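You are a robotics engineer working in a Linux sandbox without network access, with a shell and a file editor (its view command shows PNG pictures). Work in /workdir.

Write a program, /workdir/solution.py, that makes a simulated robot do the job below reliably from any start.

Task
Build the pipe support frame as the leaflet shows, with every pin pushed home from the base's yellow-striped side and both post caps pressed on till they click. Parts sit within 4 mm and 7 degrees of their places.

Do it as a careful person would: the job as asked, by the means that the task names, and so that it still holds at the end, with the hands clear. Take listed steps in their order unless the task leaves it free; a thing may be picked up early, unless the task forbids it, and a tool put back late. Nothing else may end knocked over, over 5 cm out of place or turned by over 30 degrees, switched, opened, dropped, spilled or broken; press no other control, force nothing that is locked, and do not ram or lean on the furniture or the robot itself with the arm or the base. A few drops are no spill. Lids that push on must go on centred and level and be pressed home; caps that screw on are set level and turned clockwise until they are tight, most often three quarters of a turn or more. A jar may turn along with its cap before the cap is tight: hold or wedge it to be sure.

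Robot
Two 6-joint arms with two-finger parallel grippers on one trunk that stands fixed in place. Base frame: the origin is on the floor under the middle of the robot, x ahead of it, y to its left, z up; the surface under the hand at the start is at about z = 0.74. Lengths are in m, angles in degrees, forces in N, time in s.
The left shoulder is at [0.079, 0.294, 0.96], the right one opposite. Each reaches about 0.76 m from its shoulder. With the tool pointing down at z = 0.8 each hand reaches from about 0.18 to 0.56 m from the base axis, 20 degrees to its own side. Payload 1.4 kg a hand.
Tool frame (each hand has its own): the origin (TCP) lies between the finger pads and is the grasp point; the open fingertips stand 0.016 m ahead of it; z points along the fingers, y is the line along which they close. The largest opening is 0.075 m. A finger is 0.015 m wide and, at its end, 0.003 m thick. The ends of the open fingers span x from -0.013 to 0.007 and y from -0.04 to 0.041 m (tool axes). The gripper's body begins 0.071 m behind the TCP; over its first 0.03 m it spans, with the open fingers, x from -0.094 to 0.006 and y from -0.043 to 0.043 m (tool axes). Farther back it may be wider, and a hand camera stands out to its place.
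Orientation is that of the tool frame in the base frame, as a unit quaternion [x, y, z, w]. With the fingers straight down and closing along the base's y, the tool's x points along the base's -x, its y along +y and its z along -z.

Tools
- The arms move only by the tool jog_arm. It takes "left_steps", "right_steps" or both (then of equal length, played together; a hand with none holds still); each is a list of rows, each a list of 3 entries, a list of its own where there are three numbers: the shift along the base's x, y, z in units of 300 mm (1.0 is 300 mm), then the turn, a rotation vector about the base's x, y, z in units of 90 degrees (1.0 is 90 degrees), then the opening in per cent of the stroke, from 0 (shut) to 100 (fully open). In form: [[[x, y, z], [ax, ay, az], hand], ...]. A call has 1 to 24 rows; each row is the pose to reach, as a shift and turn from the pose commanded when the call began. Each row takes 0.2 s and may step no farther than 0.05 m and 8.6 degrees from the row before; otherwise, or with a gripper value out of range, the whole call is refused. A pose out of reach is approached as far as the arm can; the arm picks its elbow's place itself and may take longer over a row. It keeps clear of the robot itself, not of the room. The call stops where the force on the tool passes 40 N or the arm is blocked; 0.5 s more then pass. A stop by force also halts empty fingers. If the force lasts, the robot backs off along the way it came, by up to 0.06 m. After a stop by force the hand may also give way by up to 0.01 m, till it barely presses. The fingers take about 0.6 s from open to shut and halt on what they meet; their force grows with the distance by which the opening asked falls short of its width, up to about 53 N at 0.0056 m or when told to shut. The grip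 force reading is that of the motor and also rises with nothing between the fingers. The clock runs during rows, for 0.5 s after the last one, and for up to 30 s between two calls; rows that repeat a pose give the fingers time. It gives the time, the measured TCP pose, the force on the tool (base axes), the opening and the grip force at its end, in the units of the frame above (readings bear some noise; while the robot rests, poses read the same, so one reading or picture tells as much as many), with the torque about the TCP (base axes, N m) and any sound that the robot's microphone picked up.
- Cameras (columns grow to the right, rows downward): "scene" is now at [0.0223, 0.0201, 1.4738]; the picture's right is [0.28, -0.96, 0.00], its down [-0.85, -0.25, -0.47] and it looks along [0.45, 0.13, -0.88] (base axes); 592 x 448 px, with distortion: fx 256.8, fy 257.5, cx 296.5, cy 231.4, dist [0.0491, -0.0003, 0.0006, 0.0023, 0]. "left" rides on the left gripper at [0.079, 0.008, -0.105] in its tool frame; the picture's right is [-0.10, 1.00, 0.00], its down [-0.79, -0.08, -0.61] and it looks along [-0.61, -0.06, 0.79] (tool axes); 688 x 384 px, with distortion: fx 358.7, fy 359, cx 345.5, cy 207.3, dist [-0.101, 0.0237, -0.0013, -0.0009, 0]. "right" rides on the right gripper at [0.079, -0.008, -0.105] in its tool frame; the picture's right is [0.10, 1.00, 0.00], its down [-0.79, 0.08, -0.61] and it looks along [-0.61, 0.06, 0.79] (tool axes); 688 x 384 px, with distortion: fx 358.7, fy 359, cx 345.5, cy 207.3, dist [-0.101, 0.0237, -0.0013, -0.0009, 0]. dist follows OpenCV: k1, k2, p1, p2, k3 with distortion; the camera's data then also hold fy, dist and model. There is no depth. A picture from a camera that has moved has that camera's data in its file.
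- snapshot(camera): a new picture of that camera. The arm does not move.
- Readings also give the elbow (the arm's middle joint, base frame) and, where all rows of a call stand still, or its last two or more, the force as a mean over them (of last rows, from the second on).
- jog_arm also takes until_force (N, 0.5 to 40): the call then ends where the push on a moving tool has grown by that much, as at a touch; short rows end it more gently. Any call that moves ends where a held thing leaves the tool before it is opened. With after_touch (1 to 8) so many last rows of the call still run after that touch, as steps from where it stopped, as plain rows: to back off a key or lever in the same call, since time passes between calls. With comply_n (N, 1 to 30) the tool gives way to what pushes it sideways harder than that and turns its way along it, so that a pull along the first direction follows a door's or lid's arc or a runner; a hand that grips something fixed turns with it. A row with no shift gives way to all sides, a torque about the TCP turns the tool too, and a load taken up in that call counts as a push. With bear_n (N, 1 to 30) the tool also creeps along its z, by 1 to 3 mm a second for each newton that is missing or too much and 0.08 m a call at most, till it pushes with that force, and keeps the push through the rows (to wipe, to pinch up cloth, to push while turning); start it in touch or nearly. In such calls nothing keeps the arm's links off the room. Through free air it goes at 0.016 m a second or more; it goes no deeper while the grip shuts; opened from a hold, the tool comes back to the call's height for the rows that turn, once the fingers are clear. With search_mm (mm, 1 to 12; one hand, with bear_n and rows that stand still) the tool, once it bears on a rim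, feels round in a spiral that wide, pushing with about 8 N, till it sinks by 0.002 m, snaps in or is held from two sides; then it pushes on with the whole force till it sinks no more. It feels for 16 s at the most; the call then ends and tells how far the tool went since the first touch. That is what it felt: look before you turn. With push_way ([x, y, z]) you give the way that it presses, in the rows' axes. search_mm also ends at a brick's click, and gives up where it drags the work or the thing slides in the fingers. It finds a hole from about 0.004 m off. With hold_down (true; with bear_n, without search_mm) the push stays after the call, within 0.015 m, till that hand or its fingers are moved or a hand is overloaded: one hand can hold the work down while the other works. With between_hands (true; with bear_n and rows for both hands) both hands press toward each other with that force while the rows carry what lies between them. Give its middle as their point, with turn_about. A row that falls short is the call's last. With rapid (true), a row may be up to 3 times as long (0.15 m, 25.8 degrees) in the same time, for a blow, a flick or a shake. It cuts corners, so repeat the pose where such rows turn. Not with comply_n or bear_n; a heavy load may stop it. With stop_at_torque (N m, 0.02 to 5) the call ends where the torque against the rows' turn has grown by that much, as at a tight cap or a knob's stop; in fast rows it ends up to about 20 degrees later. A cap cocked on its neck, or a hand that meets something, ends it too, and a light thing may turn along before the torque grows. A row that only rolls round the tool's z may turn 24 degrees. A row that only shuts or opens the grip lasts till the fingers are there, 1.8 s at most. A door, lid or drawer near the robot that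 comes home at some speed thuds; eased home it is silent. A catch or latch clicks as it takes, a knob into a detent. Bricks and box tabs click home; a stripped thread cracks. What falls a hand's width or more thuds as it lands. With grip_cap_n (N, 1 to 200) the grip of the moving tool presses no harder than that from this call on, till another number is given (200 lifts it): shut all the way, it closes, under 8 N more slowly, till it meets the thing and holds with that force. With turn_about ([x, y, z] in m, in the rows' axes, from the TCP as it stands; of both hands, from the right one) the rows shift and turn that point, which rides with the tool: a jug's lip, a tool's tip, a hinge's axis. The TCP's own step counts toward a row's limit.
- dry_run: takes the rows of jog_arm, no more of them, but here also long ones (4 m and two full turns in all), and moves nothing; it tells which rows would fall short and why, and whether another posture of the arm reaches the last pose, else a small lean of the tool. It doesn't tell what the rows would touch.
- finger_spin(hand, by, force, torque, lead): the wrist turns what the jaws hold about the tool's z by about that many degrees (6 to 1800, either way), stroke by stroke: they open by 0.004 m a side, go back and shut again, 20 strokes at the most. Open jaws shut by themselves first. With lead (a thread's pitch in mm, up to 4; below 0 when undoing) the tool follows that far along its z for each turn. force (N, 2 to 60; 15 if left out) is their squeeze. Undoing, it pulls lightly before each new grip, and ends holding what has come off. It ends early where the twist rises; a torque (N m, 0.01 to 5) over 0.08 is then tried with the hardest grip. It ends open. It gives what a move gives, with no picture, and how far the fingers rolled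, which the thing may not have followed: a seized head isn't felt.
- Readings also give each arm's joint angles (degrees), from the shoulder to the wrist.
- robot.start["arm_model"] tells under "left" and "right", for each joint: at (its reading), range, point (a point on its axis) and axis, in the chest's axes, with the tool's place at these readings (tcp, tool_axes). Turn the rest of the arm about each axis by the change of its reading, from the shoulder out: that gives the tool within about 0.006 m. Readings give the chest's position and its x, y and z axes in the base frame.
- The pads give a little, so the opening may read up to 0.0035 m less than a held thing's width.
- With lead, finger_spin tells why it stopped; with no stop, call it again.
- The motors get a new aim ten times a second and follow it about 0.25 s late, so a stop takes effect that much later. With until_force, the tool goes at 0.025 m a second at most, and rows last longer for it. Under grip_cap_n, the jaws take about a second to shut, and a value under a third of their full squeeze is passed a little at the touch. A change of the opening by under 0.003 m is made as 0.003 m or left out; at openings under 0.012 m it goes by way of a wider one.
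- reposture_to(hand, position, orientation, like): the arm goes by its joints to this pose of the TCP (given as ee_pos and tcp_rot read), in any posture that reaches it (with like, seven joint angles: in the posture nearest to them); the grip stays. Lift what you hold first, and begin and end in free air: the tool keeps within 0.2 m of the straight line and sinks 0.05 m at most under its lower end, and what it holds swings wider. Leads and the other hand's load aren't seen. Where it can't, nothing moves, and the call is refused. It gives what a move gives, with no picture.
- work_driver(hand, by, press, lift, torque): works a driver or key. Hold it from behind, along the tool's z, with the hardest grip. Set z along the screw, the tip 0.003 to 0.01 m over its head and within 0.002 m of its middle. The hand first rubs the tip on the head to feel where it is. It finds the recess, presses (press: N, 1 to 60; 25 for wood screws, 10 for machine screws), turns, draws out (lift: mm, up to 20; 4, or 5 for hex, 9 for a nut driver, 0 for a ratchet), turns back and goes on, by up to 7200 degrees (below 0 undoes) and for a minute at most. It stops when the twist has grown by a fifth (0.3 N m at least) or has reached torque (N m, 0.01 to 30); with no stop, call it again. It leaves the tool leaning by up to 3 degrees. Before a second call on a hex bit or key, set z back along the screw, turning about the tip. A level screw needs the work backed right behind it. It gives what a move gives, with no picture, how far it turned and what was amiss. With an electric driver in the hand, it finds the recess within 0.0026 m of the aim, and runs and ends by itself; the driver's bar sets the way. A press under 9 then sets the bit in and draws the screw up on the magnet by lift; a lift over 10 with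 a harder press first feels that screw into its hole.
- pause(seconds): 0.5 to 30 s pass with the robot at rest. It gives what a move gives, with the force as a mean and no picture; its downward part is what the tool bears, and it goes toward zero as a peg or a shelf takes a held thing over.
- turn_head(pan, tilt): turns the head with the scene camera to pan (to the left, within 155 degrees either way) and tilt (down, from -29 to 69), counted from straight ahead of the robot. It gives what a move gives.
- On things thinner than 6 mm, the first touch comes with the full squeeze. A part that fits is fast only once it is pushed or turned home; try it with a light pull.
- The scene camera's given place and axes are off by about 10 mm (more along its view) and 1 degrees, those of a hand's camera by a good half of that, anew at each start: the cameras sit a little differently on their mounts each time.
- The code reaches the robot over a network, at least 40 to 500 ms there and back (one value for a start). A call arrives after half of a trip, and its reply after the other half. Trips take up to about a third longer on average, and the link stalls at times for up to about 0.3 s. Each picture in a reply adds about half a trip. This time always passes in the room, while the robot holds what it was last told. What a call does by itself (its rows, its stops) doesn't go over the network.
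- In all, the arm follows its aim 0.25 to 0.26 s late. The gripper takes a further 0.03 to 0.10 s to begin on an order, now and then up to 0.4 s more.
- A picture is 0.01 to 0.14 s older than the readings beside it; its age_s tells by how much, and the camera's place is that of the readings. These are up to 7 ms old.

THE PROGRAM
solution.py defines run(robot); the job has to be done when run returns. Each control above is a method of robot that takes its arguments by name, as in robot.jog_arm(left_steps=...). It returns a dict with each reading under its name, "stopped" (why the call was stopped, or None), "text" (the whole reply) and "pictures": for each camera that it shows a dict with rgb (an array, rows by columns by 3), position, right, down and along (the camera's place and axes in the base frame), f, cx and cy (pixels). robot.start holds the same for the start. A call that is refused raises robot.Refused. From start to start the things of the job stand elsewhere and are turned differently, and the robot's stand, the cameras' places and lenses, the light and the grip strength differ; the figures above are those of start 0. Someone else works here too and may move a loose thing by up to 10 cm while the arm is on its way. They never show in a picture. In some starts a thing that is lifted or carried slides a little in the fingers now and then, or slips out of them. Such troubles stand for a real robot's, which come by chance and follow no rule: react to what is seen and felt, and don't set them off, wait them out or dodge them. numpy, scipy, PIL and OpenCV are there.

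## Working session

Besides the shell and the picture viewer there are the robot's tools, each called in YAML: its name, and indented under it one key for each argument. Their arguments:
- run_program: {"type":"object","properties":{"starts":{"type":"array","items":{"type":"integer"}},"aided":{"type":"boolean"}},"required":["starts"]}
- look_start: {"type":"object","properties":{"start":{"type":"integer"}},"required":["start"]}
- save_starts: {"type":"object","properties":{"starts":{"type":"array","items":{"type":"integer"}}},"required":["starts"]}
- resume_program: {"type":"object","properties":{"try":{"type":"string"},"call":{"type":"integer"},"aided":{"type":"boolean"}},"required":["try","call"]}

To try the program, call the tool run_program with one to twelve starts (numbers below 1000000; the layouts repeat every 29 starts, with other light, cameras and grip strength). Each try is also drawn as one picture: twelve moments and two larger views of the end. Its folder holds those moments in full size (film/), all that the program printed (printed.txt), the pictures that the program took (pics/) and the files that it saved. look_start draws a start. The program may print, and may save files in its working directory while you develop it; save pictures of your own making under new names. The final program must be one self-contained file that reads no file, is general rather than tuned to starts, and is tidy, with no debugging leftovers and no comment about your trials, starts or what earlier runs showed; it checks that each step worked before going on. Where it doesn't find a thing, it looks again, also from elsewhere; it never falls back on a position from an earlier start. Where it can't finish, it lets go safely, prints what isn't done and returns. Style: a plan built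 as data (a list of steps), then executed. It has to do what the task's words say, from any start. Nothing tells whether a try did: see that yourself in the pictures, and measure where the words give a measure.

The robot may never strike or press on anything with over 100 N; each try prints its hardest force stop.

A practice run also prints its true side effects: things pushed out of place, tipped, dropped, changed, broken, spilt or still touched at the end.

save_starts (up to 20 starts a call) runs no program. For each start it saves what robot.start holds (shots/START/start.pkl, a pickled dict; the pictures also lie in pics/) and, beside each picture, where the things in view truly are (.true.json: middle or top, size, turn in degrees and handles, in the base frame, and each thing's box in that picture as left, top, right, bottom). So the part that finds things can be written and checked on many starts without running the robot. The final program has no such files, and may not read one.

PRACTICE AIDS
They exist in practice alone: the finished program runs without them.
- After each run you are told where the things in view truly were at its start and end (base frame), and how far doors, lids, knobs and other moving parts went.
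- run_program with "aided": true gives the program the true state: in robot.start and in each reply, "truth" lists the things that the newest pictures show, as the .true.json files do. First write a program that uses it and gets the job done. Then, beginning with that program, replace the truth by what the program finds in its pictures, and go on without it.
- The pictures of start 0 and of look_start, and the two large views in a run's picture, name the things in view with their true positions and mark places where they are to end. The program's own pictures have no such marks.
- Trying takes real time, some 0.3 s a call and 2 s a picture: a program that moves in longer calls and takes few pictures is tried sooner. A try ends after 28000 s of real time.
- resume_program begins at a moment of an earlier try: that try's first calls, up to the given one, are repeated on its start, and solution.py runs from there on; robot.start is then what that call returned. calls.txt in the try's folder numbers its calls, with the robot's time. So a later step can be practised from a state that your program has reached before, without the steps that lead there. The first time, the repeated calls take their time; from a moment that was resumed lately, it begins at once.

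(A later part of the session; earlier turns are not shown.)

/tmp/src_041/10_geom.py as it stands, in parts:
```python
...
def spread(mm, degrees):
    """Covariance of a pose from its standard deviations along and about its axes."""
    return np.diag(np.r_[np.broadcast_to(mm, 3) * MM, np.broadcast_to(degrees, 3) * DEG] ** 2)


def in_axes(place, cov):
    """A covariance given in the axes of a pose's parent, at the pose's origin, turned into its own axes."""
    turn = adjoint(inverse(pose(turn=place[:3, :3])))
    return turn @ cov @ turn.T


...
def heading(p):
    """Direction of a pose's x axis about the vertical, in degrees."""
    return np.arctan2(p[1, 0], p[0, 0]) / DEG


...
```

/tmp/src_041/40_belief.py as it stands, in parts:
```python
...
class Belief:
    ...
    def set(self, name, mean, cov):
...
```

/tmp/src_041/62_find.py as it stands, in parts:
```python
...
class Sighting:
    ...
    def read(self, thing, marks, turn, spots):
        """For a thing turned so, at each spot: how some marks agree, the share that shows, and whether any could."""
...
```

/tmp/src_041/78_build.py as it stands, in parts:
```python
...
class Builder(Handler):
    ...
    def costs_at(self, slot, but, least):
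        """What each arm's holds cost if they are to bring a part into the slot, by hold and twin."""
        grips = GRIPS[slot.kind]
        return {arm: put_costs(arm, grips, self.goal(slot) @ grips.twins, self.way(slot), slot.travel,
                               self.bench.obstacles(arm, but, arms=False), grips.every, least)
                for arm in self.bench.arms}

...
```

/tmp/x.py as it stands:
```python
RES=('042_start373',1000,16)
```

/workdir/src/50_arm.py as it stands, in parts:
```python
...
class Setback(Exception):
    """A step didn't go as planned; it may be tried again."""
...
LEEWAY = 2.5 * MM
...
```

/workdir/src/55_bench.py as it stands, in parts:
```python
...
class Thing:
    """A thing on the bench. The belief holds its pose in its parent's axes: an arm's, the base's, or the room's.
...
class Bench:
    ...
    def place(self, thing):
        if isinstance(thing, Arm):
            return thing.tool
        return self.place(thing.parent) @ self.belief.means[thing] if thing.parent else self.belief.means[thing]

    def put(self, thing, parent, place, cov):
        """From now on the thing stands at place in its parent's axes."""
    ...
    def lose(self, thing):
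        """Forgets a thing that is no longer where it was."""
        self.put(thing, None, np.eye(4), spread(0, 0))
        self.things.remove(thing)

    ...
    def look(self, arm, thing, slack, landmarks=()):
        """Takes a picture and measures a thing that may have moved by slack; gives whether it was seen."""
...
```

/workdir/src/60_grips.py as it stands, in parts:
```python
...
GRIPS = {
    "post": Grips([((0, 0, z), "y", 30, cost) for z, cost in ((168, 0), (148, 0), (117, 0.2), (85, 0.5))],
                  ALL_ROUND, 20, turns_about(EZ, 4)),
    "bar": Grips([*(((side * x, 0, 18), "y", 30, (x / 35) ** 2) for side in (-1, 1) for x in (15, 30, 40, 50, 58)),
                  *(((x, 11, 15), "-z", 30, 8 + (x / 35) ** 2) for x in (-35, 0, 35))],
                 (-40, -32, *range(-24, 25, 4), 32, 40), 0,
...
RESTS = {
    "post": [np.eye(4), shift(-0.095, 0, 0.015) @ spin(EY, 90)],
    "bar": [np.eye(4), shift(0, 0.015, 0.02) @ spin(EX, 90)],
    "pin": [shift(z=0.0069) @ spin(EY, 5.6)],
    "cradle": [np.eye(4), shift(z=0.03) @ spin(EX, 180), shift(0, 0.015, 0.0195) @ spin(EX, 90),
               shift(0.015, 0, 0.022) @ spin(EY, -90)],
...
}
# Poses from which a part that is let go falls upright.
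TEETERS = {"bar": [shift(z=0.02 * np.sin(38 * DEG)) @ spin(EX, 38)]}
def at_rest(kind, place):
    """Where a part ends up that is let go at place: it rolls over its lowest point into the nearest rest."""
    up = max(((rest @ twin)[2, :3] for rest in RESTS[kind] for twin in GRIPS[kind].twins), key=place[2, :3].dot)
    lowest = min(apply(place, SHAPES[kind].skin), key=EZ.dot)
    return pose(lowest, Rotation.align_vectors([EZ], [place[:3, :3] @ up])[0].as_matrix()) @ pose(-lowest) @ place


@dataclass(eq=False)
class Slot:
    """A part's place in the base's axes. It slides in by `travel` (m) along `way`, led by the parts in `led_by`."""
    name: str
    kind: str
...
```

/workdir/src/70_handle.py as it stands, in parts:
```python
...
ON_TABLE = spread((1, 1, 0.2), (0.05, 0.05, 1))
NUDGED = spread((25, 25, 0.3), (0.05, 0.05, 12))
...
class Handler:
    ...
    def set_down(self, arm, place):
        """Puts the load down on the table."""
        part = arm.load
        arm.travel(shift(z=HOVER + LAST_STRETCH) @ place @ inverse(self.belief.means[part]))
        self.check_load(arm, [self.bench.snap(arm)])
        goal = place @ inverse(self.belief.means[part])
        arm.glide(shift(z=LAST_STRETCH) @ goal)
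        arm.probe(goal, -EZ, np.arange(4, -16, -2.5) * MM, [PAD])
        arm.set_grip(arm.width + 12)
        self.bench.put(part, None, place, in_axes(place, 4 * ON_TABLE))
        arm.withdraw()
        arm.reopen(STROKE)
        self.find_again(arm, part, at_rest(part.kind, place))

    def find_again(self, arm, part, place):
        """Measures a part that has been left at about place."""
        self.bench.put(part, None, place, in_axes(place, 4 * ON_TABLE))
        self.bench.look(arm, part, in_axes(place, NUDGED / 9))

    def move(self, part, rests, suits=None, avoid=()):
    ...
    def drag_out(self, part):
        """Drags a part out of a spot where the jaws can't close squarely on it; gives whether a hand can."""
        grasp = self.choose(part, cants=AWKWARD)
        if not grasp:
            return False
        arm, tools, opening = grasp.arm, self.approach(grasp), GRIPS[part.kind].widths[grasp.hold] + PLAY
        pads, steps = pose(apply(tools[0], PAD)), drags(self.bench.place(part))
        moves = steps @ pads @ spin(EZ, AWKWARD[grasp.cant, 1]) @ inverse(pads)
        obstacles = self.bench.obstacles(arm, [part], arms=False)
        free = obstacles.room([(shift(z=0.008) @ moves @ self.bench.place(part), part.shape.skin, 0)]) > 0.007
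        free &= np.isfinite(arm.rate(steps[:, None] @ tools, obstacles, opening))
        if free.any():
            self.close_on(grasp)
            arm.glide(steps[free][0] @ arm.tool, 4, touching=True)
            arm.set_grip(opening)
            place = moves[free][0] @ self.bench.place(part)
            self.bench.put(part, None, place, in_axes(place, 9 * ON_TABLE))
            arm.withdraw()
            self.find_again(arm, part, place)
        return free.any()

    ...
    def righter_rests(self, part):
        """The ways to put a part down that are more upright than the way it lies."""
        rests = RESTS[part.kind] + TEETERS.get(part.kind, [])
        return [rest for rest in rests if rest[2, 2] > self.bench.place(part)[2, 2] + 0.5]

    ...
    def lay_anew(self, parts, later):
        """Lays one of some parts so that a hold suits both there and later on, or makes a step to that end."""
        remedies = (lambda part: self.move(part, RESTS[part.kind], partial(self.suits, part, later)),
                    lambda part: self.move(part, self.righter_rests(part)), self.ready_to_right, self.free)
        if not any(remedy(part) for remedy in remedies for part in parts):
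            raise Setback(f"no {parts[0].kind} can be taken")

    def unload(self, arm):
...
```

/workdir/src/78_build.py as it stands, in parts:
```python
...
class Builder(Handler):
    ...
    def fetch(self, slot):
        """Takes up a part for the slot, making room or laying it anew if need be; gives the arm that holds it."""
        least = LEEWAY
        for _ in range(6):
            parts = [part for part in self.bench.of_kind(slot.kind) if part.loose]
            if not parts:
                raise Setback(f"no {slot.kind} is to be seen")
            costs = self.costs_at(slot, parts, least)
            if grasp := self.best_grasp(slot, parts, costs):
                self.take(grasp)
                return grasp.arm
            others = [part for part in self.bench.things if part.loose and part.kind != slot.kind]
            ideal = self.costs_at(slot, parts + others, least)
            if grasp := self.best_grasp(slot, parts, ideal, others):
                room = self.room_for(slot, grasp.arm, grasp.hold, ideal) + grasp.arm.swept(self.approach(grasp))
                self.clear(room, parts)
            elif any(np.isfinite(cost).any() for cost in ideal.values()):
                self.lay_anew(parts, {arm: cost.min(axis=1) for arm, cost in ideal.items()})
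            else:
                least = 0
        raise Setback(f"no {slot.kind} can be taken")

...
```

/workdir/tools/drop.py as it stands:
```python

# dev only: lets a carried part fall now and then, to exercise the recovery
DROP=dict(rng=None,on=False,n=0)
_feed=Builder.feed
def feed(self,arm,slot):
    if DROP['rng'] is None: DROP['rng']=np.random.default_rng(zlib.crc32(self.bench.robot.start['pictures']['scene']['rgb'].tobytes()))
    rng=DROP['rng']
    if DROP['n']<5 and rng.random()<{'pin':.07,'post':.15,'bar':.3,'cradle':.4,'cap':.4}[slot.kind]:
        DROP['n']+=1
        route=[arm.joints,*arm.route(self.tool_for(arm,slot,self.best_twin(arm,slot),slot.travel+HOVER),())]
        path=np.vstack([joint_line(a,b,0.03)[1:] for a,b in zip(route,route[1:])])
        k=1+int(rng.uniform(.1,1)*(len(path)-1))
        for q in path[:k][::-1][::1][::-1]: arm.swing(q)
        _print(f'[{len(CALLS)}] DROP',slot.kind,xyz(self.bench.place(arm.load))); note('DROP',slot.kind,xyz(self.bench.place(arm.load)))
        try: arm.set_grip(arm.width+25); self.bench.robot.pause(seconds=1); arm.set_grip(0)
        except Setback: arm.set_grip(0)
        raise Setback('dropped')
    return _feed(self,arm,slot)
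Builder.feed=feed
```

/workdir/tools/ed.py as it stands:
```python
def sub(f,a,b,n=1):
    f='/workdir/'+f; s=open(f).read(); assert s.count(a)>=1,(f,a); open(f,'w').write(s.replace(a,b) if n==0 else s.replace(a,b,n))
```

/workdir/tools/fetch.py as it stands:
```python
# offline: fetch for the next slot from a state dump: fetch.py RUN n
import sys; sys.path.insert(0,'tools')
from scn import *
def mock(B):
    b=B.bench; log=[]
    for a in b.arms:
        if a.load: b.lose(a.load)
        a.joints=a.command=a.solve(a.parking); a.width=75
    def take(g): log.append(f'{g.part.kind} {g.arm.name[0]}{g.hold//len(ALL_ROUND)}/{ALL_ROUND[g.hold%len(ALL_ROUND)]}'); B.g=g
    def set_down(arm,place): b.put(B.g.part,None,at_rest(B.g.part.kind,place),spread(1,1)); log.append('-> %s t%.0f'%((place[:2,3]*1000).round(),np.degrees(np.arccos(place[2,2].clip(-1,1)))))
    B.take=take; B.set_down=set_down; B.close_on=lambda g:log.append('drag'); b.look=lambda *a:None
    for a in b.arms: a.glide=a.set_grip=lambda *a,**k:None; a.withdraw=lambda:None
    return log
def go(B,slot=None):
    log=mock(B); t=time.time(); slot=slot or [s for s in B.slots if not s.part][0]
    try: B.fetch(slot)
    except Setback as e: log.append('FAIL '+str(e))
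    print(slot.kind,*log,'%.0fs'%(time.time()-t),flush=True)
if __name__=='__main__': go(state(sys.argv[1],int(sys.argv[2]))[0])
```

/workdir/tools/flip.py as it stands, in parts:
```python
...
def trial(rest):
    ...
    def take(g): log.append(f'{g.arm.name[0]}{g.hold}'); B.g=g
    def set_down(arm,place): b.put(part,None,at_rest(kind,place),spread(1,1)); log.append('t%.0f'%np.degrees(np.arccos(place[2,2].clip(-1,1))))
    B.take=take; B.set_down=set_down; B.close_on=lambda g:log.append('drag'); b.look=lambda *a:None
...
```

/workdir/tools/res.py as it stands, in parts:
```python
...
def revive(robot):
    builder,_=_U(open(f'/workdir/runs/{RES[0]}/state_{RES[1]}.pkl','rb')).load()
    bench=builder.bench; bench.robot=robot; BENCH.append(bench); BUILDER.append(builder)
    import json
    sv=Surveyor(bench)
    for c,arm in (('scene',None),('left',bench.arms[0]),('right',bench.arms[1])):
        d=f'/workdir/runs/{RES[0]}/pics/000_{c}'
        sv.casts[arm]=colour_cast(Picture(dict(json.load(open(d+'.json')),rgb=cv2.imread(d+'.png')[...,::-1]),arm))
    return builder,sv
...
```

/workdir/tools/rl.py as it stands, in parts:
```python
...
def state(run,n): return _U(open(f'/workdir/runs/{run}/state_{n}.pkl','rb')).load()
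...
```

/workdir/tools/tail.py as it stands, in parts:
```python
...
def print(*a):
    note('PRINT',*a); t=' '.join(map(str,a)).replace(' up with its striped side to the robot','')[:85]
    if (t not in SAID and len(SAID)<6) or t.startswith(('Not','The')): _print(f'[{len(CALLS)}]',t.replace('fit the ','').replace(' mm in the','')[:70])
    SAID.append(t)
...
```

```bash
cd /workdir; sed -i "s#d=f'/workdir/runs/{RES\[0\]}/pics/000_{c}'#d=__import__('glob').glob(f'/workdir/runs/*_{RES[0].split(\"_\")[1]}/pics/000_{c}.json'); d=sorted(d)[0][:-5]#" tools/res.py; grep -n "glob" tools/res.py; head -3 runs/043_start373/calls.txt; tail -2 runs/043_start373/calls.txt; echo "RES=('043_start373',199)" > /tmp/x.py; tools/dv tools/res.py /tmp/x.py
```

```text
6:        if i.startswith('C:'): return globals()[i[2:]]
14:        d=__import__('glob').glob(f'/workdir/runs/*_{RES[0].split("_")[1]}/pics/000_{c}.json'); d=sorted(d)[0][:-5]
1 1.3 s jog_arm
2 6.0 s jog_arm
3 7.2 s jog_arm
1213 1955.9 s turn_head
1214 1956.1 s snapshot
```

resume_program:
  try: "043_start373"
  call: 1199
  aided: true

```text
start 373: the program ran to its end; ended at 2447 s after 350 calls; force stops 0; side effects: none; picture: runs/044_start373/film.png
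truly, at the start (base frame, m): frame base middle [0.414, -0.013, 0.768], turned -98.0 degrees; frame post middle [0.59, 0.273, 0.835], turned -175.0 degrees; frame pin middle [0.338, 0.332, 0.763], turned -90.0 degrees; frame pin middle [0.338, 0.28, 0.763], turned -90.0 degrees; frame pin middle [0.338, 0.228, 0.763], turned -90.0 degrees; frame crossbar middle [0.202, 0.285, 0.755], turned -99.0 degrees; pipe cradle middle [0.228, 0.103, 0.755], turned -54.0 degrees; frame post middle [0.303, 0.059, 0.835], turned 137.0 degrees; frame pin middle [0.338, -0.268, 0.763], turned -90.0 degrees; frame pin middle [0.338, -0.32, 0.763], turned -90.0 degrees; frame pin middle [0.338, -0.372, 0.763], turned -90.0 degrees; frame crossbar middle [0.227, -0.297, 0.755], turned 94.0 degrees; pipe cradle middle [0.423, -0.42, 0.755], turned 97.0 degrees; post cap middle [0.574, 0.334, 0.751], turned -1.0 degrees; post cap middle [0.341, -0.204, 0.751], turned -72.0 degrees; leaflet middle [0.644, -0.098, 0.873], turned -88.0 degrees
truly, at the end (base frame, m): frame base middle [0.442, -0.051, 0.768], turned -82.0 degrees; frame post middle [0.455, -0.15, 0.847], turned 98.0 degrees; frame pin middle [0.422, 0.046, 0.886], turned -82.0 degrees; frame pin middle [0.421, 0.047, 0.816], turned -83.0 degrees; frame pin middle [0.416, 0.047, 0.782], turned -92.0 degrees; frame crossbar middle [0.443, -0.051, 0.836], turned -82.0 degrees; pipe cradle middle [0.443, -0.05, 0.924], turned 98.0 degrees; frame post middle [0.429, 0.048, 0.847], turned 98.0 degrees; frame pin middle [0.443, -0.152, 0.782], turned -74.0 degrees; frame pin middle [0.447, -0.151, 0.886], turned -83.0 degrees; frame pin middle [0.448, -0.151, 0.816], turned -82.0 degrees; frame crossbar middle [0.442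, -0.05, 0.906], turned -82.0 degrees; pipe cradle middle [0.444, -0.05, 0.854], turned -82.0 degrees; post cap middle [0.429, 0.048, 0.945], turned 8.0 degrees; post cap middle [0.455, -0.15, 0.945], turned 98.0 degrees; lock bolt middle [0.262, 0.544, 0.772], turned -90.0 degrees
[350] The frame is built.
cpu 48 calls 350
```

```bash
cd /workdir; tools/n 044_start373 0 140 | grep -v "travel\|search\|review" | cut -c1-150 | head -50
```

```text
[3] mount ======== upper crossbar
[3] take right bar cost 9.5 hold 212 [35. 11. 15.] lean 90 twin 3 cant 0 way 0
[13]   pinch right 29.8
[16]      truth-belief bar [ 3.  6. -1.] tilt 89 89.6 yaw 115.0 -65.1
[16] set_down bar [0.235, -0.26, 0.76]
[20]      truth-belief bar [3. 6. 1.] tilt 89 89.4 yaw -89.0 90.9
[27]   probe -> short -2.5 side [-0.3 -1.3  0. ]
[31] take left bar cost 9.7 hold 202 [ 0. 11. 15.] lean 90 twin 3 cant 0 way 0
[45]   pinch left 29.8
[48]      truth-belief bar [ 4.  6. -1.] tilt 91 89.3 yaw -89.0 -89.0
[53]      truth-belief bar [ 2.  5. -1.] tilt 1 179.8 yaw -83.0 -82.8
[55]      truth-belief bar [2. 5. 0.] tilt 1 179.6 yaw -83.0 -82.9
[55]   doubts_at_mouth -> [0.63 0.51]
[57]      truth-belief bar [2. 5. 1.] tilt 1 179.6 yaw -83.0 -83.0
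[58]      truth-belief bar [2. 5. 1.] tilt 1 179.6 yaw -83.0 -83.0
[58]   doubts_at_mouth -> [0.54 0.42]
[60]      truth-belief bar [2. 7. 1.] tilt 1 179.5 yaw -83.0 -83.0
[61]      truth-belief bar [2. 7. 1.] tilt 1 179.5 yaw -83.0 -83.0
[83]   probe -> short 0.2 side [0.  0.3 0. ]
[94]   inspect -> upper crossbar [-1.   1.   1.2]
[94] mount ======== cradle on the upper crossbar
[94] take left cradle cost 5.5 hold 106 [12.  0.  5.] lean 170 twin 1 cant 0 way 0
[104]   pinch left 38.6
[107]      truth-belief cradle [ 0.  5. -0.] tilt 162 161.6 yaw -134.0 -134.8
[107] set_down cradle [0.29, 0.14, 0.77]
[110]      truth-belief cradle [2. 7. 1.] tilt 180 179.6 yaw -179.0 -179.8
[117]   probe -> short -1.6 side [-0.2  0.1  0. ]
[121] take left cradle cost 6.7 hold 184 [ 0. 15.  5.] lean 130 twin 0 cant 0 way 0
[132]   pinch left 43.0
[135]      truth-belief cradle [0. 5. 0.] tilt 180 179.4 yaw -180.0 -179.7
[135] set_down cradle [0.29, 0.125, 0.76]
[140]      truth-belief cradle [ 0.  6. -2.] tilt 91 90.0 yaw -180.0 179.7
```

```bash
cd /workdir; cat > /tmp/b.py <<'E'
exec(open('tools/rl.py').read())
seen=set()
for f in sorted(glob.glob('runs/0[34]*/state_*.pkl'))[::-1]:
    run=f.split('/')[1]; n=int(f.split('_')[-1][:-4]); lay=int(run.split('start')[1])%29
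    if lay in seen or n<250: continue
    try: B,loc=state(run,n)
    except Exception as e: continue
    b=B.bench
    if not B.slots[0].part: continue
    seen.add(lay)
    for a in b.arms:
        if a.load: b.lose(a.load)
    for t in list(b.things):
        if t.kind in GRIPS: b.lose(t)
    out=[]
    for s in B.slots:
        if s.kind=='bar':
            c=B.costs_at(s,[],LEEWAY); side=GRIPS['bar'].costs>=8
            out.append([round(float(v[side].min()),1) for v in c.values()])
        s.part=b.put(Thing(s.kind),B.base,s.place,spread(1,1))
    P=b.place(B.base); print(lay,(P[:2,3]*1000).round(),round(heading(P)),out)
E
tools/py /tmp/b.py 2>&1 | grep -v Deprec
```

```text
0 [437. 106.] -100 [[inf, 0.0], [inf, 0.0]]
28 [444. -53.] -87 [[0.0, inf], [0.0, 1.0]]
27 [447. 103.] -99 [[inf, 0.0], [inf, 0.0]]
26 [440.  60.] -98 [[inf, 0.3], [1.2, 0.0]]
25 [441. -59.] -82 [[0.0, inf], [0.0, inf]]
18 [445. -56.] -82 [[0.0, inf], [0.0, 1.5]]
15 [ 442. -105.] -82 [[0.0, inf], [0.0, inf]]
12 [448. -48.] -82 [[0.0, inf], [0.0, 0.6]]
10 [447. -98.] -81 [[0.0, inf], [0.0, inf]]
9 [447.  70.] -98 [[inf, 0.0], [2.1, 0.0]]
8 [440. -52.] -83 [[0.0, inf], [0.0, 1.7]]
7 [450. -53.] -85 [[0.0, inf], [0.0, 0.3]]
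5 [438.  66.] -98 [[inf, 0.0], [2.3, 0.0]]
2 [ 452. -100.] -84 [[0.0, inf], [0.0, 1.9]]
14 [446. -94.] -81 [[0.0, inf], [0.0, inf]]
11 [446.  58.] -99 [[inf, 0.0], [inf, 0.0]]
3 [ 446. -106.] -83 [[0.0, inf], [0.0, inf]]
```

```bash
cd /workdir; cat > /tmp/e.py <<'E'
import sys; sys.path.insert(0,'tools')
from ed import sub
s=open('src/60_grips.py').read()
a=s.index('# Poses from which a part'); z=s.index('\n\n@dataclass(eq=False)\nclass Slot')
s=s[:a].rstrip('\n')+'\n'+s[z:]
open('src/60_grips.py','w').write(s)
sub('src/70_handle.py','''        self.find_again(arm, part, at_rest(part.kind, place))

    def find_again(self, arm, part, place):
        """Measures a part that has been left at about place."""
        self.bench.put(part, None, place, in_axes(place, 4 * ON_TABLE))
''','')
sub('src/70_handle.py','''            self.find_again(arm, part, place)
''','''            self.bench.look(arm, part, in_axes(place, NUDGED / 9))
''')
sub('src/70_handle.py','''        """The ways to put a part down that are more upright than the way it lies."""
        rests = RESTS[part.kind] + TEETERS.get(part.kind, [])
        return [rest for rest in rests if''','''        """The ways to rest that are more upright than the way a part lies."""
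        return [rest for rest in RESTS[part.kind] if''')
sub('src/70_handle.py','''        """Lays one of some parts so that a hold suits both there and later on, or makes a step to that end."""
''','''        """Makes a step to lay one of some parts so that a hold suits both there and later on; gives whether it has."""
        if not any(np.isfinite(costs).any() for costs in later.values()):
            return False
''')
sub('src/70_handle.py','''        if not any(remedy(part) for remedy in remedies for part in parts):
            raise Setback(f"no {parts[0].kind} can be taken")
''','''        return any(remedy(part) for remedy in remedies for part in parts)
''')
sub('src/78_build.py','''            elif any(np.isfinite(cost).any() for cost in ideal.values()):
                self.lay_anew(parts, {arm: cost.min(axis=1) for arm, cost in ideal.items()})
            else:
                least = 0
''','''            elif not self.lay_anew(parts, {arm: cost.min(axis=1) for arm, cost in ideal.items()}):
                if not least:
                    break
                least = 0
''')
E
tools/py /tmp/e.py; tools/build.sh; sed -i 's/at_rest(kind,place)/place/' tools/flip.py;  sed -i 's/at_rest(B.g.part.kind,place)/place/' tools/fetch.py; tools/py tools/lint.py; sed -n '/def set_down/,/def move/p' src/70_handle.py; sed -n '/^RESTS/,/^class Slot/p' src/60_grips.py; tools/py tools/flip.py 1 post 2>&1 | grep -v Deprec | cut -c1-150
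```

```text
once []
    def set_down(self, arm, place):
        """Puts the load down on the table."""
        part = arm.load
        arm.travel(shift(z=HOVER + LAST_STRETCH) @ place @ inverse(self.belief.means[part]))
        self.check_load(arm, [self.bench.snap(arm)])
        goal = place @ inverse(self.belief.means[part])
        arm.glide(shift(z=LAST_STRETCH) @ goal)
        arm.probe(goal, -EZ, np.arange(4, -16, -2.5) * MM, [PAD])
        arm.set_grip(arm.width + 12)
        self.bench.put(part, None, place, in_axes(place, 4 * ON_TABLE))
        arm.withdraw()
        arm.reopen(STROKE)
        self.bench.look(arm, part, in_axes(place, NUDGED / 9))

    def move(self, part, rests, suits=None, avoid=()):
RESTS = {
    "post": [np.eye(4), shift(-0.095, 0, 0.015) @ spin(EY, 90)],
    "bar": [np.eye(4), shift(0, 0.015, 0.02) @ spin(EX, 90)],
    "pin": [shift(z=0.0069) @ spin(EY, 5.6)],
    "cradle": [np.eye(4), shift(z=0.03) @ spin(EX, 180), shift(0, 0.015, 0.0195) @ spin(EX, 90),
               shift(0.015, 0, 0.022) @ spin(EY, -90)],
    "cap": [np.eye(4), shift(z=0.023) @ spin(EX, 180), shift(0.012, 0, 0.018) @ spin(EY, -90)],
}


@dataclass(eq=False)
class Slot:
post 1 [ 313. -164.] r132 0s
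post 1 [192. 166.] l95 0s
post 1 [327. 341.] l59 0s
post 1 [ 551. -234.] FAIL no post can be taken 4s
post 1 [ 250. -350.] r24 0s
post 1 [710. 290.] l82 t0 l59 1s
post 1 [287. 178.] l96 0s
post 1 [ 758. -372.] r10 t0 r20 1s
```

```bash
cd /workdir; cp -r src /tmp/src_045; tools/dv tools/drop.py
```

```text
(no output)
```

run_program:
  starts: [378,379,380,381,382,383,384,385]
  aided: true

```text
start 378: the program ran to its end; ended at 3147 s after 2340 calls; force stops 0; side effects: none; picture: runs/045_start378/film.png
truly, at the start (base frame, m): frame base middle [0.417, -0.109, 0.768], turned -158.0 degrees; frame post middle [0.427, 0.079, 0.835], turned 35.0 degrees; frame pin middle [0.388, 0.282, 0.763], turned -90.0 degrees; frame pin middle [0.388, 0.23, 0.763], turned -90.0 degrees; frame pin middle [0.388, 0.178, 0.763], turned -90.0 degrees; frame crossbar middle [0.282, 0.24, 0.755], turned -98.0 degrees; pipe cradle middle [0.538, 0.371, 0.755], turned -119.0 degrees; frame post middle [0.614, -0.355, 0.835], turned 147.0 degrees; frame pin middle [0.388, -0.318, 0.763], turned -90.0 degrees; frame pin middle [0.388, -0.37, 0.763], turned -90.0 degrees; frame pin middle [0.388, -0.422, 0.763], turned -90.0 degrees; frame crossbar middle [0.272, -0.376, 0.755], turned -90.0 degrees; pipe cradle middle [0.538, -0.418, 0.755], turned 120.0 degrees; post cap middle [0.332, 0.037, 0.751], turned 132.0 degrees; post cap middle [0.61, -0.42, 0.751], turned 115.0 degrees
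truly, at the end (base frame, m): frame base middle [0.446, -0.101, 0.768], turned -81.0 degrees; frame post middle [0.431, -0.002, 0.847], turned 9.0 degrees; frame pin middle [0.452, -0.201, 0.886], turned -82.0 degrees; frame pin middle [0.422, -0.003, 0.886], turned -82.0 degrees; frame pin middle [0.422, -0.004, 0.816], turned -81.0 degrees; frame crossbar middle [0.446, -0.1, 0.906], turned -81.0 degrees; pipe cradle middle [0.277, 0.09, 0.755], turned 10.0 degrees; frame post middle [0.461, -0.2, 0.847], turned -171.0 degrees; frame pin middle [0.418, -0.004, 0.781], turned -80.0 degrees; frame pin middle [0.448, -0.202, 0.781], turned -74.0 degrees; frame pin middle [0.453, -0.201, 0.816], turned -81.0 degrees; frame crossbar middle [0.447, -0.101, 0.836], turned 99.0 degrees; pipe cradle middle [0.448, -0.101, 0.854], turned 99.0 degrees; post cap middle [0.336, 0.029, 0.751], turned 109.0 degrees; post cap middle [0.61, -0.42, 0.751], turned 115.0 degrees; lock bolt middle [0.312, 0.494, 0.772], turned -90.0 degrees
survey [ 1. -5. -0.] 21 pics FALSE holder [0.518, -0.3, 0.74]
[702] DROP bar [0.458, 0.041, 1.003]
[705] upper crossbar: dropped
[1104] cradle on the upper crossbar: the cradle doesn't go in
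[1512] DROP cradle [0.278, -0.096, 0.927]
[1515] cradle on the upper crossbar: dropped
[1604] DROP cradle [0.498, -0.066, 0.961]
[2262] DROP cradle [0.241, 0.001, 0.899]
[2333] DROP cradle [0.322, 0.083, 0.952]
[2340] Not done: cradle on the upper crossbar; cap on the left post; fit the
cpu 306 calls 2340

start 379: the program ran to its end; ended at 3302 s after 1529 calls; force stops 1, the hardest at 50 N; side effects: none; picture: runs/045_start379/film.png
truly, at the start (base frame, m): frame base middle [0.401, -0.056, 0.768], turned -172.0 degrees; frame post middle [0.261, 0.175, 0.835], turned 101.0 degrees; frame pin middle [0.388, 0.282, 0.763], turned -90.0 degrees; frame pin middle [0.388, 0.23, 0.763], turned -90.0 degrees; frame pin middle [0.388, 0.178, 0.763], turned -90.0 degrees; frame crossbar middle [0.428, 0.083, 0.755], turned -167.0 degrees; pipe cradle middle [0.497, 0.425, 0.755], turned -54.0 degrees; frame post middle [0.485, -0.458, 0.835], turned 26.0 degrees; frame pin middle [0.388, -0.318, 0.763], turned -90.0 degrees; frame pin middle [0.388, -0.37, 0.763], turned -90.0 degrees; frame pin middle [0.388, -0.422, 0.763], turned -90.0 degrees; frame crossbar middle [0.275, -0.385, 0.755], turned -103.0 degrees; pipe cradle middle [0.684, -0.269, 0.755], turned 26.0 degrees; post cap middle [0.58, 0.269, 0.751], turned -116.0 degrees; post cap middle [0.396, -0.206, 0.751], turned 180.0 degrees; leaflet middle [0.687, 0.0, 0.873], turned -84.0 degrees
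truly, at the end (base frame, m): frame base middle [0.457, -0.107, 0.768], turned -83.0 degrees; frame post middle [0.445, -0.008, 0.847], turned 7.0 degrees; frame pin middle [0.438, -0.009, 0.816], turned -84.0 degrees; frame pin middle [0.433, -0.01, 0.782], turned -85.0 degrees; frame pin middle [0.437, -0.008, 0.886], turned -83.0 degrees; frame crossbar middle [0.457, -0.107, 0.836], turned -83.0 degrees; pipe cradle middle [0.457, -0.107, 0.854], turned -83.0 degrees; frame post middle [0.469, -0.206, 0.847], turned 97.0 degrees; frame pin middle [0.461, -0.207, 0.816], turned -83.0 degrees; frame pin middle [0.455, -0.207, 0.781], turned -81.0 degrees; frame pin middle [0.462, -0.207, 0.886], turned -82.0 degrees; frame crossbar middle [0.457, -0.106, 0.906], turned 97.0 degrees; pipe cradle middle [0.458, -0.107, 0.924], turned 97.0 degrees; post cap middle [0.445, -0.008, 0.945], turned 7.0 degrees; post cap middle [0.469, -0.206, 0.945], turned 7.0 degrees; lock bolt middle [0.312, 0.494, 0.772], turned -90.0 degrees
survey [ 5. -4. -0.] 21 pics 
[490] DROP bar [0.453, -0.118, 0.962]
[493] lower crossbar: dropped
[523] lower crossbar: stopped in row 3 (right hand): the force on the tool p
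[898] upper crossbar: no bar is to be seen
[1026] upper crossbar: a bar isn't where it was
[1065] DROP bar [0.41, -0.154, 1.007]
[1226] DROP cap [0.306, -0.417, 0.862]
[1262] DROP cap [0.572, 0.209, 0.918]
[1529] The frame is built.
cpu 1149 calls 1529

start 380: the program ran to its end; ended at 1465 s after 981 calls; force stops 0; side effects: none; picture: runs/045_start380/film.png
truly, at the start (base frame, m): frame base middle [0.396, -0.061, 0.768], turned -177.0 degrees; frame post middle [0.406, 0.112, 0.835], turned -54.0 degrees; frame pin middle [0.338, 0.282, 0.763], turned -90.0 degrees; frame pin middle [0.338, 0.23, 0.763], turned -90.0 degrees; frame pin middle [0.338, 0.178, 0.763], turned -90.0 degrees; frame crossbar middle [0.213, 0.237, 0.755], turned -104.0 degrees; pipe cradle middle [0.56, 0.385, 0.755], turned 43.0 degrees; frame post middle [0.497, -0.392, 0.835], turned -138.0 degrees; frame pin middle [0.338, -0.318, 0.763], turned -90.0 degrees; frame pin middle [0.338, -0.37, 0.763], turned -90.0 degrees; frame pin middle [0.338, -0.422, 0.763], turned -90.0 degrees; frame crossbar middle [0.212, -0.317, 0.755], turned -90.0 degrees; pipe cradle middle [0.632, -0.382, 0.755], turned 155.0 degrees; post cap middle [0.599, 0.209, 0.751], turned 120.0 degrees; post cap middle [0.514, -0.163, 0.751], turned 118.0 degrees
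truly, at the end (base frame, m): frame base middle [0.456, -0.102, 0.768], turned -84.0 degrees; frame post middle [0.444, -0.003, 0.847], turned 6.0 degrees; frame pin middle [0.386, -0.03, 0.755], turned -151.0 degrees; frame pin middle [0.437, -0.003, 0.816], turned -85.0 degrees; frame pin middle [0.431, -0.004, 0.781], turned -74.0 degrees; frame crossbar middle [0.455, -0.102, 0.836], turned -84.0 degrees; pipe cradle middle [0.456, -0.102, 0.854], turned 96.0 degrees; frame post middle [0.467, -0.202, 0.847], turned -84.0 degrees; frame pin middle [0.454, -0.202, 0.782], turned -83.0 degrees; frame pin middle [0.46, -0.202, 0.816], turned -86.0 degrees; frame pin middle [0.437, -0.003, 0.887], turned -81.0 degrees; frame crossbar middle [0.212, -0.317, 0.755], turned -90.0 degrees; pipe cradle middle [0.632, -0.382, 0.755], turned 155.0 degrees; post cap middle [0.599, 0.209, 0.751], turned 120.0 degrees; post cap middle [0.555, -0.329, 0.751], turned -45.0 degrees; lock bolt middle [0.262, 0.494, 0.772], turned -90.0 degrees
survey [11. 10. -1.] 22 pics 
[303] DROP pin [0.336, -0.09, 0.819]
[306] pin at 30 left post: dropped
[851] DROP pin [0.351, 0.033, 0.897]
[854] pin at 135 left post: dropped
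[963] pin at 135 right post: no pin can be taken
[981] Not done: pin at 135 right post; upper crossbar; cr
cpu 247 calls 981

start 381: the program ran to its end; ended at 2018 s after 1328 calls; force stops 0; side effects: none; picture: runs/045_start381/film.png
truly, at the start (base frame, m): frame base middle [0.453, 0.024, 0.768], turned -125.0 degrees; frame post middle [0.426, 0.203, 0.835], turned 171.0 degrees; frame pin middle [0.388, 0.382, 0.763], turned -90.0 degrees; frame pin middle [0.388, 0.33, 0.763], turned -90.0 degrees; frame pin middle [0.388, 0.278, 0.763], turned -90.0 degrees; frame crossbar middle [0.257, 0.221, 0.755], turned -85.0 degrees; pipe cradle middle [0.586, 0.355, 0.755], turned -30.0 degrees; frame post middle [0.472, -0.158, 0.835], turned 65.0 degrees; frame pin middle [0.388, -0.218, 0.763], turned -90.0 degrees; frame pin middle [0.388, -0.27, 0.763], turned -90.0 degrees; frame pin middle [0.388, -0.322, 0.763], turned -90.0 degrees; frame crossbar middle [0.251, -0.204, 0.755], turned -97.0 degrees; pipe cradle middle [0.469, -0.4, 0.755], turned -113.0 degrees; post cap middle [0.508, 0.359, 0.751], turned -25.0 degrees; post cap middle [0.308, -0.374, 0.751], turned -152.0 degrees; leaflet middle [0.703, 0.069, 0.873], turned -88.0 degrees
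truly, at the end (base frame, m): frame base middle [0.452, 0.06, 0.768], turned -97.0 degrees; frame post middle [0.44, -0.04, 0.847], turned 83.0 degrees; frame pin middle [0.452, 0.16, 0.782], turned 81.0 degrees; frame pin middle [0.457, 0.159, 0.816], turned -97.0 degrees; frame pin middle [0.433, -0.04, 0.816], turned -97.0 degrees; frame crossbar middle [0.453, 0.06, 0.836], turned -97.0 degrees; pipe cradle middle [0.454, 0.059, 0.924], turned -97.0 degrees; frame post middle [0.464, 0.159, 0.847], turned 83.0 degrees; frame pin middle [0.428, -0.039, 0.782], turned -95.0 degrees; frame pin middle [0.457, 0.16, 0.886], turned -97.0 degrees; frame pin middle [0.433, -0.04, 0.886], turned -96.0 degrees; frame crossbar middle [0.453, 0.059, 0.906], turned -97.0 degrees; pipe cradle middle [0.454, 0.06, 0.854], turned -97.0 degrees; post cap middle [0.575, 0.299, 0.755], turned 160.0 degrees; post cap middle [0.464, 0.159, 0.945], turned -8.0 degrees; lock bolt middle [0.312, 0.594, 0.772], turned -90.0 degrees
survey [ 5. -3. -0.] 20 pics 
[180] DROP post [0.399, 0.114, 0.818]
[183] left post: dropped
[406] DROP pin [0.373, 0.226, 0.838]
[409] pin at 30 left post: dropped
[827] DROP cradle [0.536, 0.177, 1.006]
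[830] cradle on the lower crossbar: dropped
[1193] DROP cap [0.569, 0.282, 1.003]
[1196] cap on the left post: dropped
[1212] cap on the left post: a cap stands on its head
[1313] cap on the right post: no cap can be taken
[1328] Not done: cap on the right post; check the pin at 30 left post; che
cpu 350 calls 1328

start 382: the program ran to its end; ended at 1875 s after 1295 calls; force stops 0; side effects: none; picture: runs/045_start382/film.png
truly, at the start (base frame, m): frame base middle [0.371, 0.042, 0.768], turned -88.0 degrees; frame post middle [0.253, -0.049, 0.835], turned 22.0 degrees; frame pin middle [0.338, 0.382, 0.763], turned -90.0 degrees; frame pin middle [0.338, 0.33, 0.763], turned -90.0 degrees; frame pin middle [0.338, 0.278, 0.763], turned -90.0 degrees; frame crossbar middle [0.212, 0.308, 0.755], turned -82.0 degrees; pipe cradle middle [0.484, 0.444, 0.755], turned -131.0 degrees; frame post middle [0.51, -0.056, 0.835], turned -84.0 degrees; frame pin middle [0.338, -0.218, 0.763], turned -90.0 degrees; frame pin middle [0.338, -0.27, 0.763], turned -90.0 degrees; frame pin middle [0.338, -0.322, 0.763], turned -90.0 degrees; frame crossbar middle [0.215, -0.23, 0.755], turned -84.0 degrees; pipe cradle middle [0.605, -0.357, 0.755], turned -59.0 degrees; post cap middle [0.576, 0.376, 0.751], turned 32.0 degrees; post cap middle [0.438, -0.297, 0.751], turned 160.0 degrees; leaflet middle [0.69, 0.106, 0.873], turned -96.0 degrees
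truly, at the end (base frame, m): frame base middle [0.441, 0.061, 0.768], turned -98.0 degrees; frame post middle [0.456, 0.16, 0.847], turned 82.0 degrees; frame pin middle [0.448, 0.162, 0.886], turned -98.0 degrees; frame pin middle [0.449, 0.162, 0.816], turned 79.0 degrees; frame pin middle [0.419, -0.036, 0.886], turned -97.0 degrees; frame crossbar middle [0.441, 0.062, 0.836], turned 81.0 degrees; pipe cradle middle [0.442, 0.062, 0.854], turned -98.0 degrees; frame post middle [0.427, -0.037, 0.847], turned -8.0 degrees; frame pin middle [0.42, -0.036, 0.816], turned -98.0 degrees; frame pin middle [0.414, -0.035, 0.782], turned -90.0 degrees; frame pin middle [0.443, 0.162, 0.782], turned -90.0 degrees; frame crossbar middle [0.441, 0.061, 0.906], turned 82.0 degrees; pipe cradle middle [0.442, 0.061, 0.924], turned 81.0 degrees; post cap middle [0.456, 0.16, 0.945], turned -8.0 degrees; post cap middle [0.427, -0.037, 0.945], turned -98.0 degrees; lock bolt middle [0.262, 0.594, 0.772], turned -90.0 degrees
survey [-0.  7. -1.] 19 pics 
[177] DROP post [0.402, 0.133, 0.821]
[180] left post: dropped
[216] DROP post [0.408, 0.049, 0.863]
[527] DROP pin [0.35, 0.245, 0.817]
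[530] pin at 65 left post: dropped
[987] DROP bar [0.307, -0.181, 0.891]
[990] upper crossbar: dropped
[1202] DROP cap [0.473, -0.115, 0.986]
[1205] cap on the right post: dropped
[1295] The frame is built.
cpu 264 calls 1295

start 383: the program ran to its end; ended at 2602 s after 1422 calls; force stops 2, the hardest at 40 N; side effects: none; picture: runs/045_start383/film.png
truly, at the start (base frame, m): frame base middle [0.434, -0.081, 0.768], turned -99.0 degrees; frame post middle [0.547, 0.02, 0.835], turned 37.0 degrees; frame pin middle [0.388, 0.282, 0.763], turned -90.0 degrees; frame pin middle [0.388, 0.23, 0.763], turned -90.0 degrees; frame pin middle [0.388, 0.178, 0.763], turned -90.0 degrees; frame crossbar middle [0.248, 0.097, 0.755], turned -99.0 degrees; pipe cradle middle [0.544, 0.276, 0.755], turned 2.0 degrees; frame post middle [0.554, -0.188, 0.835], turned 140.0 degrees; frame pin middle [0.388, -0.318, 0.763], turned -90.0 degrees; frame pin middle [0.388, -0.37, 0.763], turned -90.0 degrees; frame pin middle [0.388, -0.422, 0.763], turned -90.0 degrees; frame crossbar middle [0.264, -0.356, 0.755], turned -74.0 degrees; pipe cradle middle [0.443, -0.494, 0.755], turned 2.0 degrees; post cap middle [0.607, 0.155, 0.751], turned 178.0 degrees; post cap middle [0.607, -0.359, 0.751], turned -89.0 degrees
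truly, at the end (base frame, m): frame base middle [0.431, -0.1, 0.768], turned -82.0 degrees; frame post middle [0.418, -0.001, 0.847], turned 98.0 degrees; frame pin middle [0.438, -0.2, 0.816], turned -83.0 degrees; frame pin middle [0.437, -0.201, 0.886], turned -82.0 degrees; frame pin middle [0.41, -0.002, 0.886], turned -82.0 degrees; frame crossbar middle [0.432, -0.099, 0.906], turned -82.0 degrees; pipe cradle middle [0.433, -0.098, 0.924], turned -82.0 degrees; frame post middle [0.446, -0.199, 0.847], turned -172.0 degrees; frame pin middle [0.433, -0.201, 0.782], turned -74.0 degrees; frame pin middle [0.41, -0.002, 0.816], turned -83.0 degrees; frame pin middle [0.405, -0.002, 0.782], turned -80.0 degrees; frame crossbar middle [0.432, -0.1, 0.836], turned -82.0 degrees; pipe cradle middle [0.432, -0.1, 0.854], turned 98.0 degrees; post cap middle [0.418, -0.001, 0.945], turned 98.0 degrees; post cap middle [0.446, -0.199, 0.945], turned 98.0 degrees; lock bolt middle [0.312, 0.494, 0.772], turned -90.0 degrees
survey [-10.   1.  -0.] 21 pics 
[702] upper crossbar: a bar isn't where it was
[738] DROP bar [0.292, -0.034, 0.97]
[741] upper crossbar: dropped
[837] DROP cradle [0.526, -0.047, 0.961]
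[840] cradle on the upper crossbar: dropped
[875] cradle on the upper crossbar: stopped in row 5 (left hand): the held t
[1086] DROP cap [0.587, -0.331, 0.877]
[1089] cap on the right post: dropped
[1254] cap on the right post: stopped in row 3 (right hand): the force on the
[1422] The frame is built.
cpu 407 calls 1422

start 384: the program ran to its end; ended at 3460 s after 1415 calls; force stops 0; side effects: sp plug1 was pushed out of place; picture: runs/045_start384/film.png
truly, at the start (base frame, m): frame base middle [0.504, 0.014, 0.768], turned 134.0 degrees; frame post middle [0.519, 0.473, 0.835], turned 145.0 degrees; frame pin middle [0.438, 0.332, 0.763], turned -90.0 degrees; frame pin middle [0.438, 0.28, 0.763], turned -90.0 degrees; frame pin middle [0.438, 0.228, 0.763], turned -90.0 degrees; frame crossbar middle [0.286, 0.287, 0.755], turned -92.0 degrees; pipe cradle middle [0.62, 0.376, 0.755], turned 131.0 degrees; frame post middle [0.577, -0.342, 0.835], turned 106.0 degrees; frame pin middle [0.438, -0.268, 0.763], turned -90.0 degrees; frame pin middle [0.438, -0.32, 0.763], turned -90.0 degrees; frame pin middle [0.438, -0.372, 0.763], turned -90.0 degrees; frame crossbar middle [0.405, -0.176, 0.755], turned 179.0 degrees; pipe cradle middle [0.537, -0.431, 0.755], turned 56.0 degrees; post cap middle [0.407, 0.43, 0.751], turned 152.0 degrees; post cap middle [0.594, -0.177, 0.751], turned -49.0 degrees
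truly, at the end (base frame, m): frame base middle [0.442, -0.052, 0.768], turned -83.0 degrees; frame post middle [0.454, -0.152, 0.847], turned 7.0 degrees; frame pin middle [0.418, 0.046, 0.782], turned -84.0 degrees; frame pin middle [0.409, 0.044, 0.886], turned -82.0 degrees; frame pin middle [0.447, -0.153, 0.886], turned -83.0 degrees; frame crossbar middle [0.442, -0.051, 0.905], turned -83.0 degrees; pipe cradle middle [0.443, -0.051, 0.923], turned -83.0 degrees; frame post middle [0.43, 0.047, 0.847], turned 97.0 degrees; frame pin middle [0.446, -0.153, 0.816], turned -82.0 degrees; frame pin middle [0.442, -0.152, 0.782], turned -82.0 degrees; frame pin middle [0.423, 0.047, 0.816], turned -84.0 degrees; frame crossbar middle [0.443, -0.053, 0.836], turned 97.0 degrees; pipe cradle middle [0.641, -0.076, 0.755], turned 128.0 degrees; post cap middle [0.499, 0.539, 0.756], turned 147.0 degrees; post cap middle [0.43, 0.047, 0.945], turned -83.0 degrees; lock bolt middle [0.362, 0.544, 0.772], turned -90.0 degrees
survey [-11. -10.  -0.] 23 pics 
[704] DROP bar [0.452, 0.163, 0.965]
[707] upper crossbar: dropped
[879] DROP cap [0.468, 0.359, 0.846]
[882] cap on the left post: dropped
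[940] cap on the left post: a cap has moved
[1059] cap on the right post: no cap is to be seen
[1415] Not done: cap on the right post; check the pin at 30 left post; che
cpu 1298 calls 1415

start 385: the program ran to its end; ended at 1855 s after 1089 calls; force stops 0; side effects: none; picture: runs/045_start385/film.png
truly, at the start (base frame, m): frame base middle [0.357, -0.011, 0.768], turned -107.0 degrees; frame post middle [0.629, 0.226, 0.835], turned -159.0 degrees; frame pin middle [0.338, 0.332, 0.763], turned -90.0 degrees; frame pin middle [0.338, 0.28, 0.763], turned -90.0 degrees; frame pin middle [0.338, 0.228, 0.763], turned -90.0 degrees; frame crossbar middle [0.22, 0.294, 0.755], turned -79.0 degrees; pipe cradle middle [0.426, 0.465, 0.755], turned -161.0 degrees; frame post middle [0.581, -0.376, 0.835], turned 105.0 degrees; frame pin middle [0.338, -0.268, 0.763], turned -90.0 degrees; frame pin middle [0.338, -0.32, 0.763], turned -90.0 degrees; frame pin middle [0.338, -0.372, 0.763], turned -90.0 degrees; frame crossbar middle [0.218, -0.312, 0.755], turned -79.0 degrees; pipe cradle middle [0.481, -0.419, 0.755], turned -145.0 degrees; post cap middle [0.317, 0.396, 0.751], turned -83.0 degrees; post cap middle [0.46, -0.336, 0.751], turned 93.0 degrees; leaflet middle [0.633, -0.121, 0.873], turned -89.0 degrees
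truly, at the end (base frame, m): frame base middle [0.446, -0.054, 0.768], turned -82.0 degrees; frame post middle [0.433, 0.046, 0.847], turned -172.0 degrees; frame pin middle [0.425, 0.045, 0.887], turned -93.0 degrees; frame pin middle [0.425, 0.045, 0.816], turned -84.0 degrees; frame pin middle [0.421, 0.044, 0.782], turned -88.0 degrees; frame crossbar middle [0.446, -0.053, 0.836], turned 98.0 degrees; pipe cradle middle [0.426, 0.465, 0.755], turned -161.0 degrees; frame post middle [0.459, -0.152, 0.847], turned 98.0 degrees; frame pin middle [0.452, -0.153, 0.816], turned -82.0 degrees; frame pin middle [0.37, -0.194, 0.752], turned -141.0 degrees; frame pin middle [0.447, -0.154, 0.782], turned -80.0 degrees; frame crossbar middle [0.367, 0.062, 0.766], turned 56.0 degrees; pipe cradle middle [0.447, -0.054, 0.854], turned -82.0 degrees; post cap middle [0.317, 0.396, 0.751], turned -83.0 degrees; post cap middle [0.46, -0.336, 0.751], turned 93.0 degrees; lock bolt middle [0.262, 0.544, 0.772], turned -90.0 degrees
survey [ 4. -1. -0.] 21 pics 
[751] DROP bar [0.305, 0.052, 0.999]
[754] lower crossbar: dropped
[1057] DROP pin [0.357, -0.203, 0.852]
[1060] pin at 135 right post: dropped
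[1067] pin at 135 right post: a pin isn't where it was
[1078] pin at 135 right post: no pin can be taken
[1089] Not done: pin at 135 right post; upper crossbar; cr
cpu 613 calls 1089
```

```bash
cd /workdir; tools/n 045_start378 700 900 | grep -v "travel\|search\|review" | cut -c1-150 | tail -42
```

```text
[758]      truth-belief bar [ 3. -5. -2.] tilt 179 0.1 yaw -81.0 -81.4
[758]   doubts_at_mouth -> [1.15 1.17]
[760]      truth-belief bar [ 2. -6. -1.] tilt 179 0.3 yaw -81.0 -81.3
[761]      truth-belief bar [ 2. -6. -1.] tilt 179 0.3 yaw -81.0 -81.3
[761]   doubts_at_mouth -> [0.6  0.58]
[764]      truth-belief bar [ 2. -5. -1.] tilt 179 0.6 yaw -81.0 -81.3
[765]      truth-belief bar [ 2. -5. -1.] tilt 179 0.6 yaw -81.0 -81.3
[791]   probe -> short 1.4 side [ 0.3 -0.4 -0. ]
[793] !! ["left hand out of reach, approached as far as the arm can: row 1 (row 1: the arm can't take that pose from this posture; short by 0.0 m and 
[798]   inspect -> upper crossbar [-0.1  0.7  0.4]
[798] mount ======== cradle on the upper crossbar
[798] take left cradle cost 1.0 hold 21 [ 0.  0. 20.] lean 40 twin 0 cant 0 way 0
[811]   pinch left 38.5
[814]      truth-belief cradle [-2. -5.  0.] tilt 0 0.2 yaw -119.0 61.1
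[817]      truth-belief cradle [ 1. -5. -1.] tilt 1 0.6 yaw 99.0 -81.5
[821]      truth-belief cradle [ 3. -5. -0.] tilt 0 0.3 yaw 99.0 -81.7
[821]   doubts_at_mouth -> [0.5]
[835]   probe -> short 8.1 side [-1.8  0.1  0. ]
[837]      truth-belief cradle [ 3. -5.  0.] tilt 1 0.9 yaw 99.0 -81.6
[839]      truth-belief cradle [ 3. -5. -0.] tilt 1 0.8 yaw 99.0 -81.7
[839]   doubts_at_mouth -> [0.53]
[841]      truth-belief cradle [ 2. -4. -1.] tilt 1 0.9 yaw 99.0 -81.9
[842]      truth-belief cradle [ 2. -4. -1.] tilt 1 0.9 yaw 99.0 -81.9
[842]   doubts_at_mouth -> [0.31]
[860]   probe -> short 8.2 side [-1.4  0.2  0. ]
[862]      truth-belief cradle [ 1. -6. -1.] tilt 1 0.9 yaw 99.0 -82.0
[864]      truth-belief cradle [ 2. -6. -2.] tilt 1 1.0 yaw 99.0 -82.1
[864]   doubts_at_mouth -> [0.51]
[866]      truth-belief cradle [ 2. -6. -1.] tilt 1 1.1 yaw 99.0 -82.2
[867]      truth-belief cradle [ 2. -6. -1.] tilt 1 1.1 yaw 99.0 -82.2
[867]   doubts_at_mouth -> [0.3]
[877]   probe -> short 8.5 side [-0.4 -0.3  0. ]
[879]      truth-belief cradle [ 2. -5. -0.] tilt 1 1.5 yaw 99.0 -81.7
[882]      truth-belief cradle [ 3. -4. -0.] tilt 1 1.0 yaw 100.0 -81.7
[882]   doubts_at_mouth -> [0.51]
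[884]      truth-belief cradle [ 3. -5. -0.] tilt 1 0.9 yaw 100.0 -81.8
[885]      truth-belief cradle [ 3. -5. -0.] tilt 1 0.9 yaw 100.0 -81.8
[885]   doubts_at_mouth -> [0.3]
[895]   probe -> short 8.3 side [-2.9 -0.7  0. ]
[897]      truth-belief cradle [ 2. -6.  1.] tilt 1 1.3 yaw 99.0 -81.9
[900]      truth-belief cradle [ 2. -6. -1.] tilt 1 1.2 yaw 99.0 -81.9
[900]   doubts_at_mouth -> [0.5]
```

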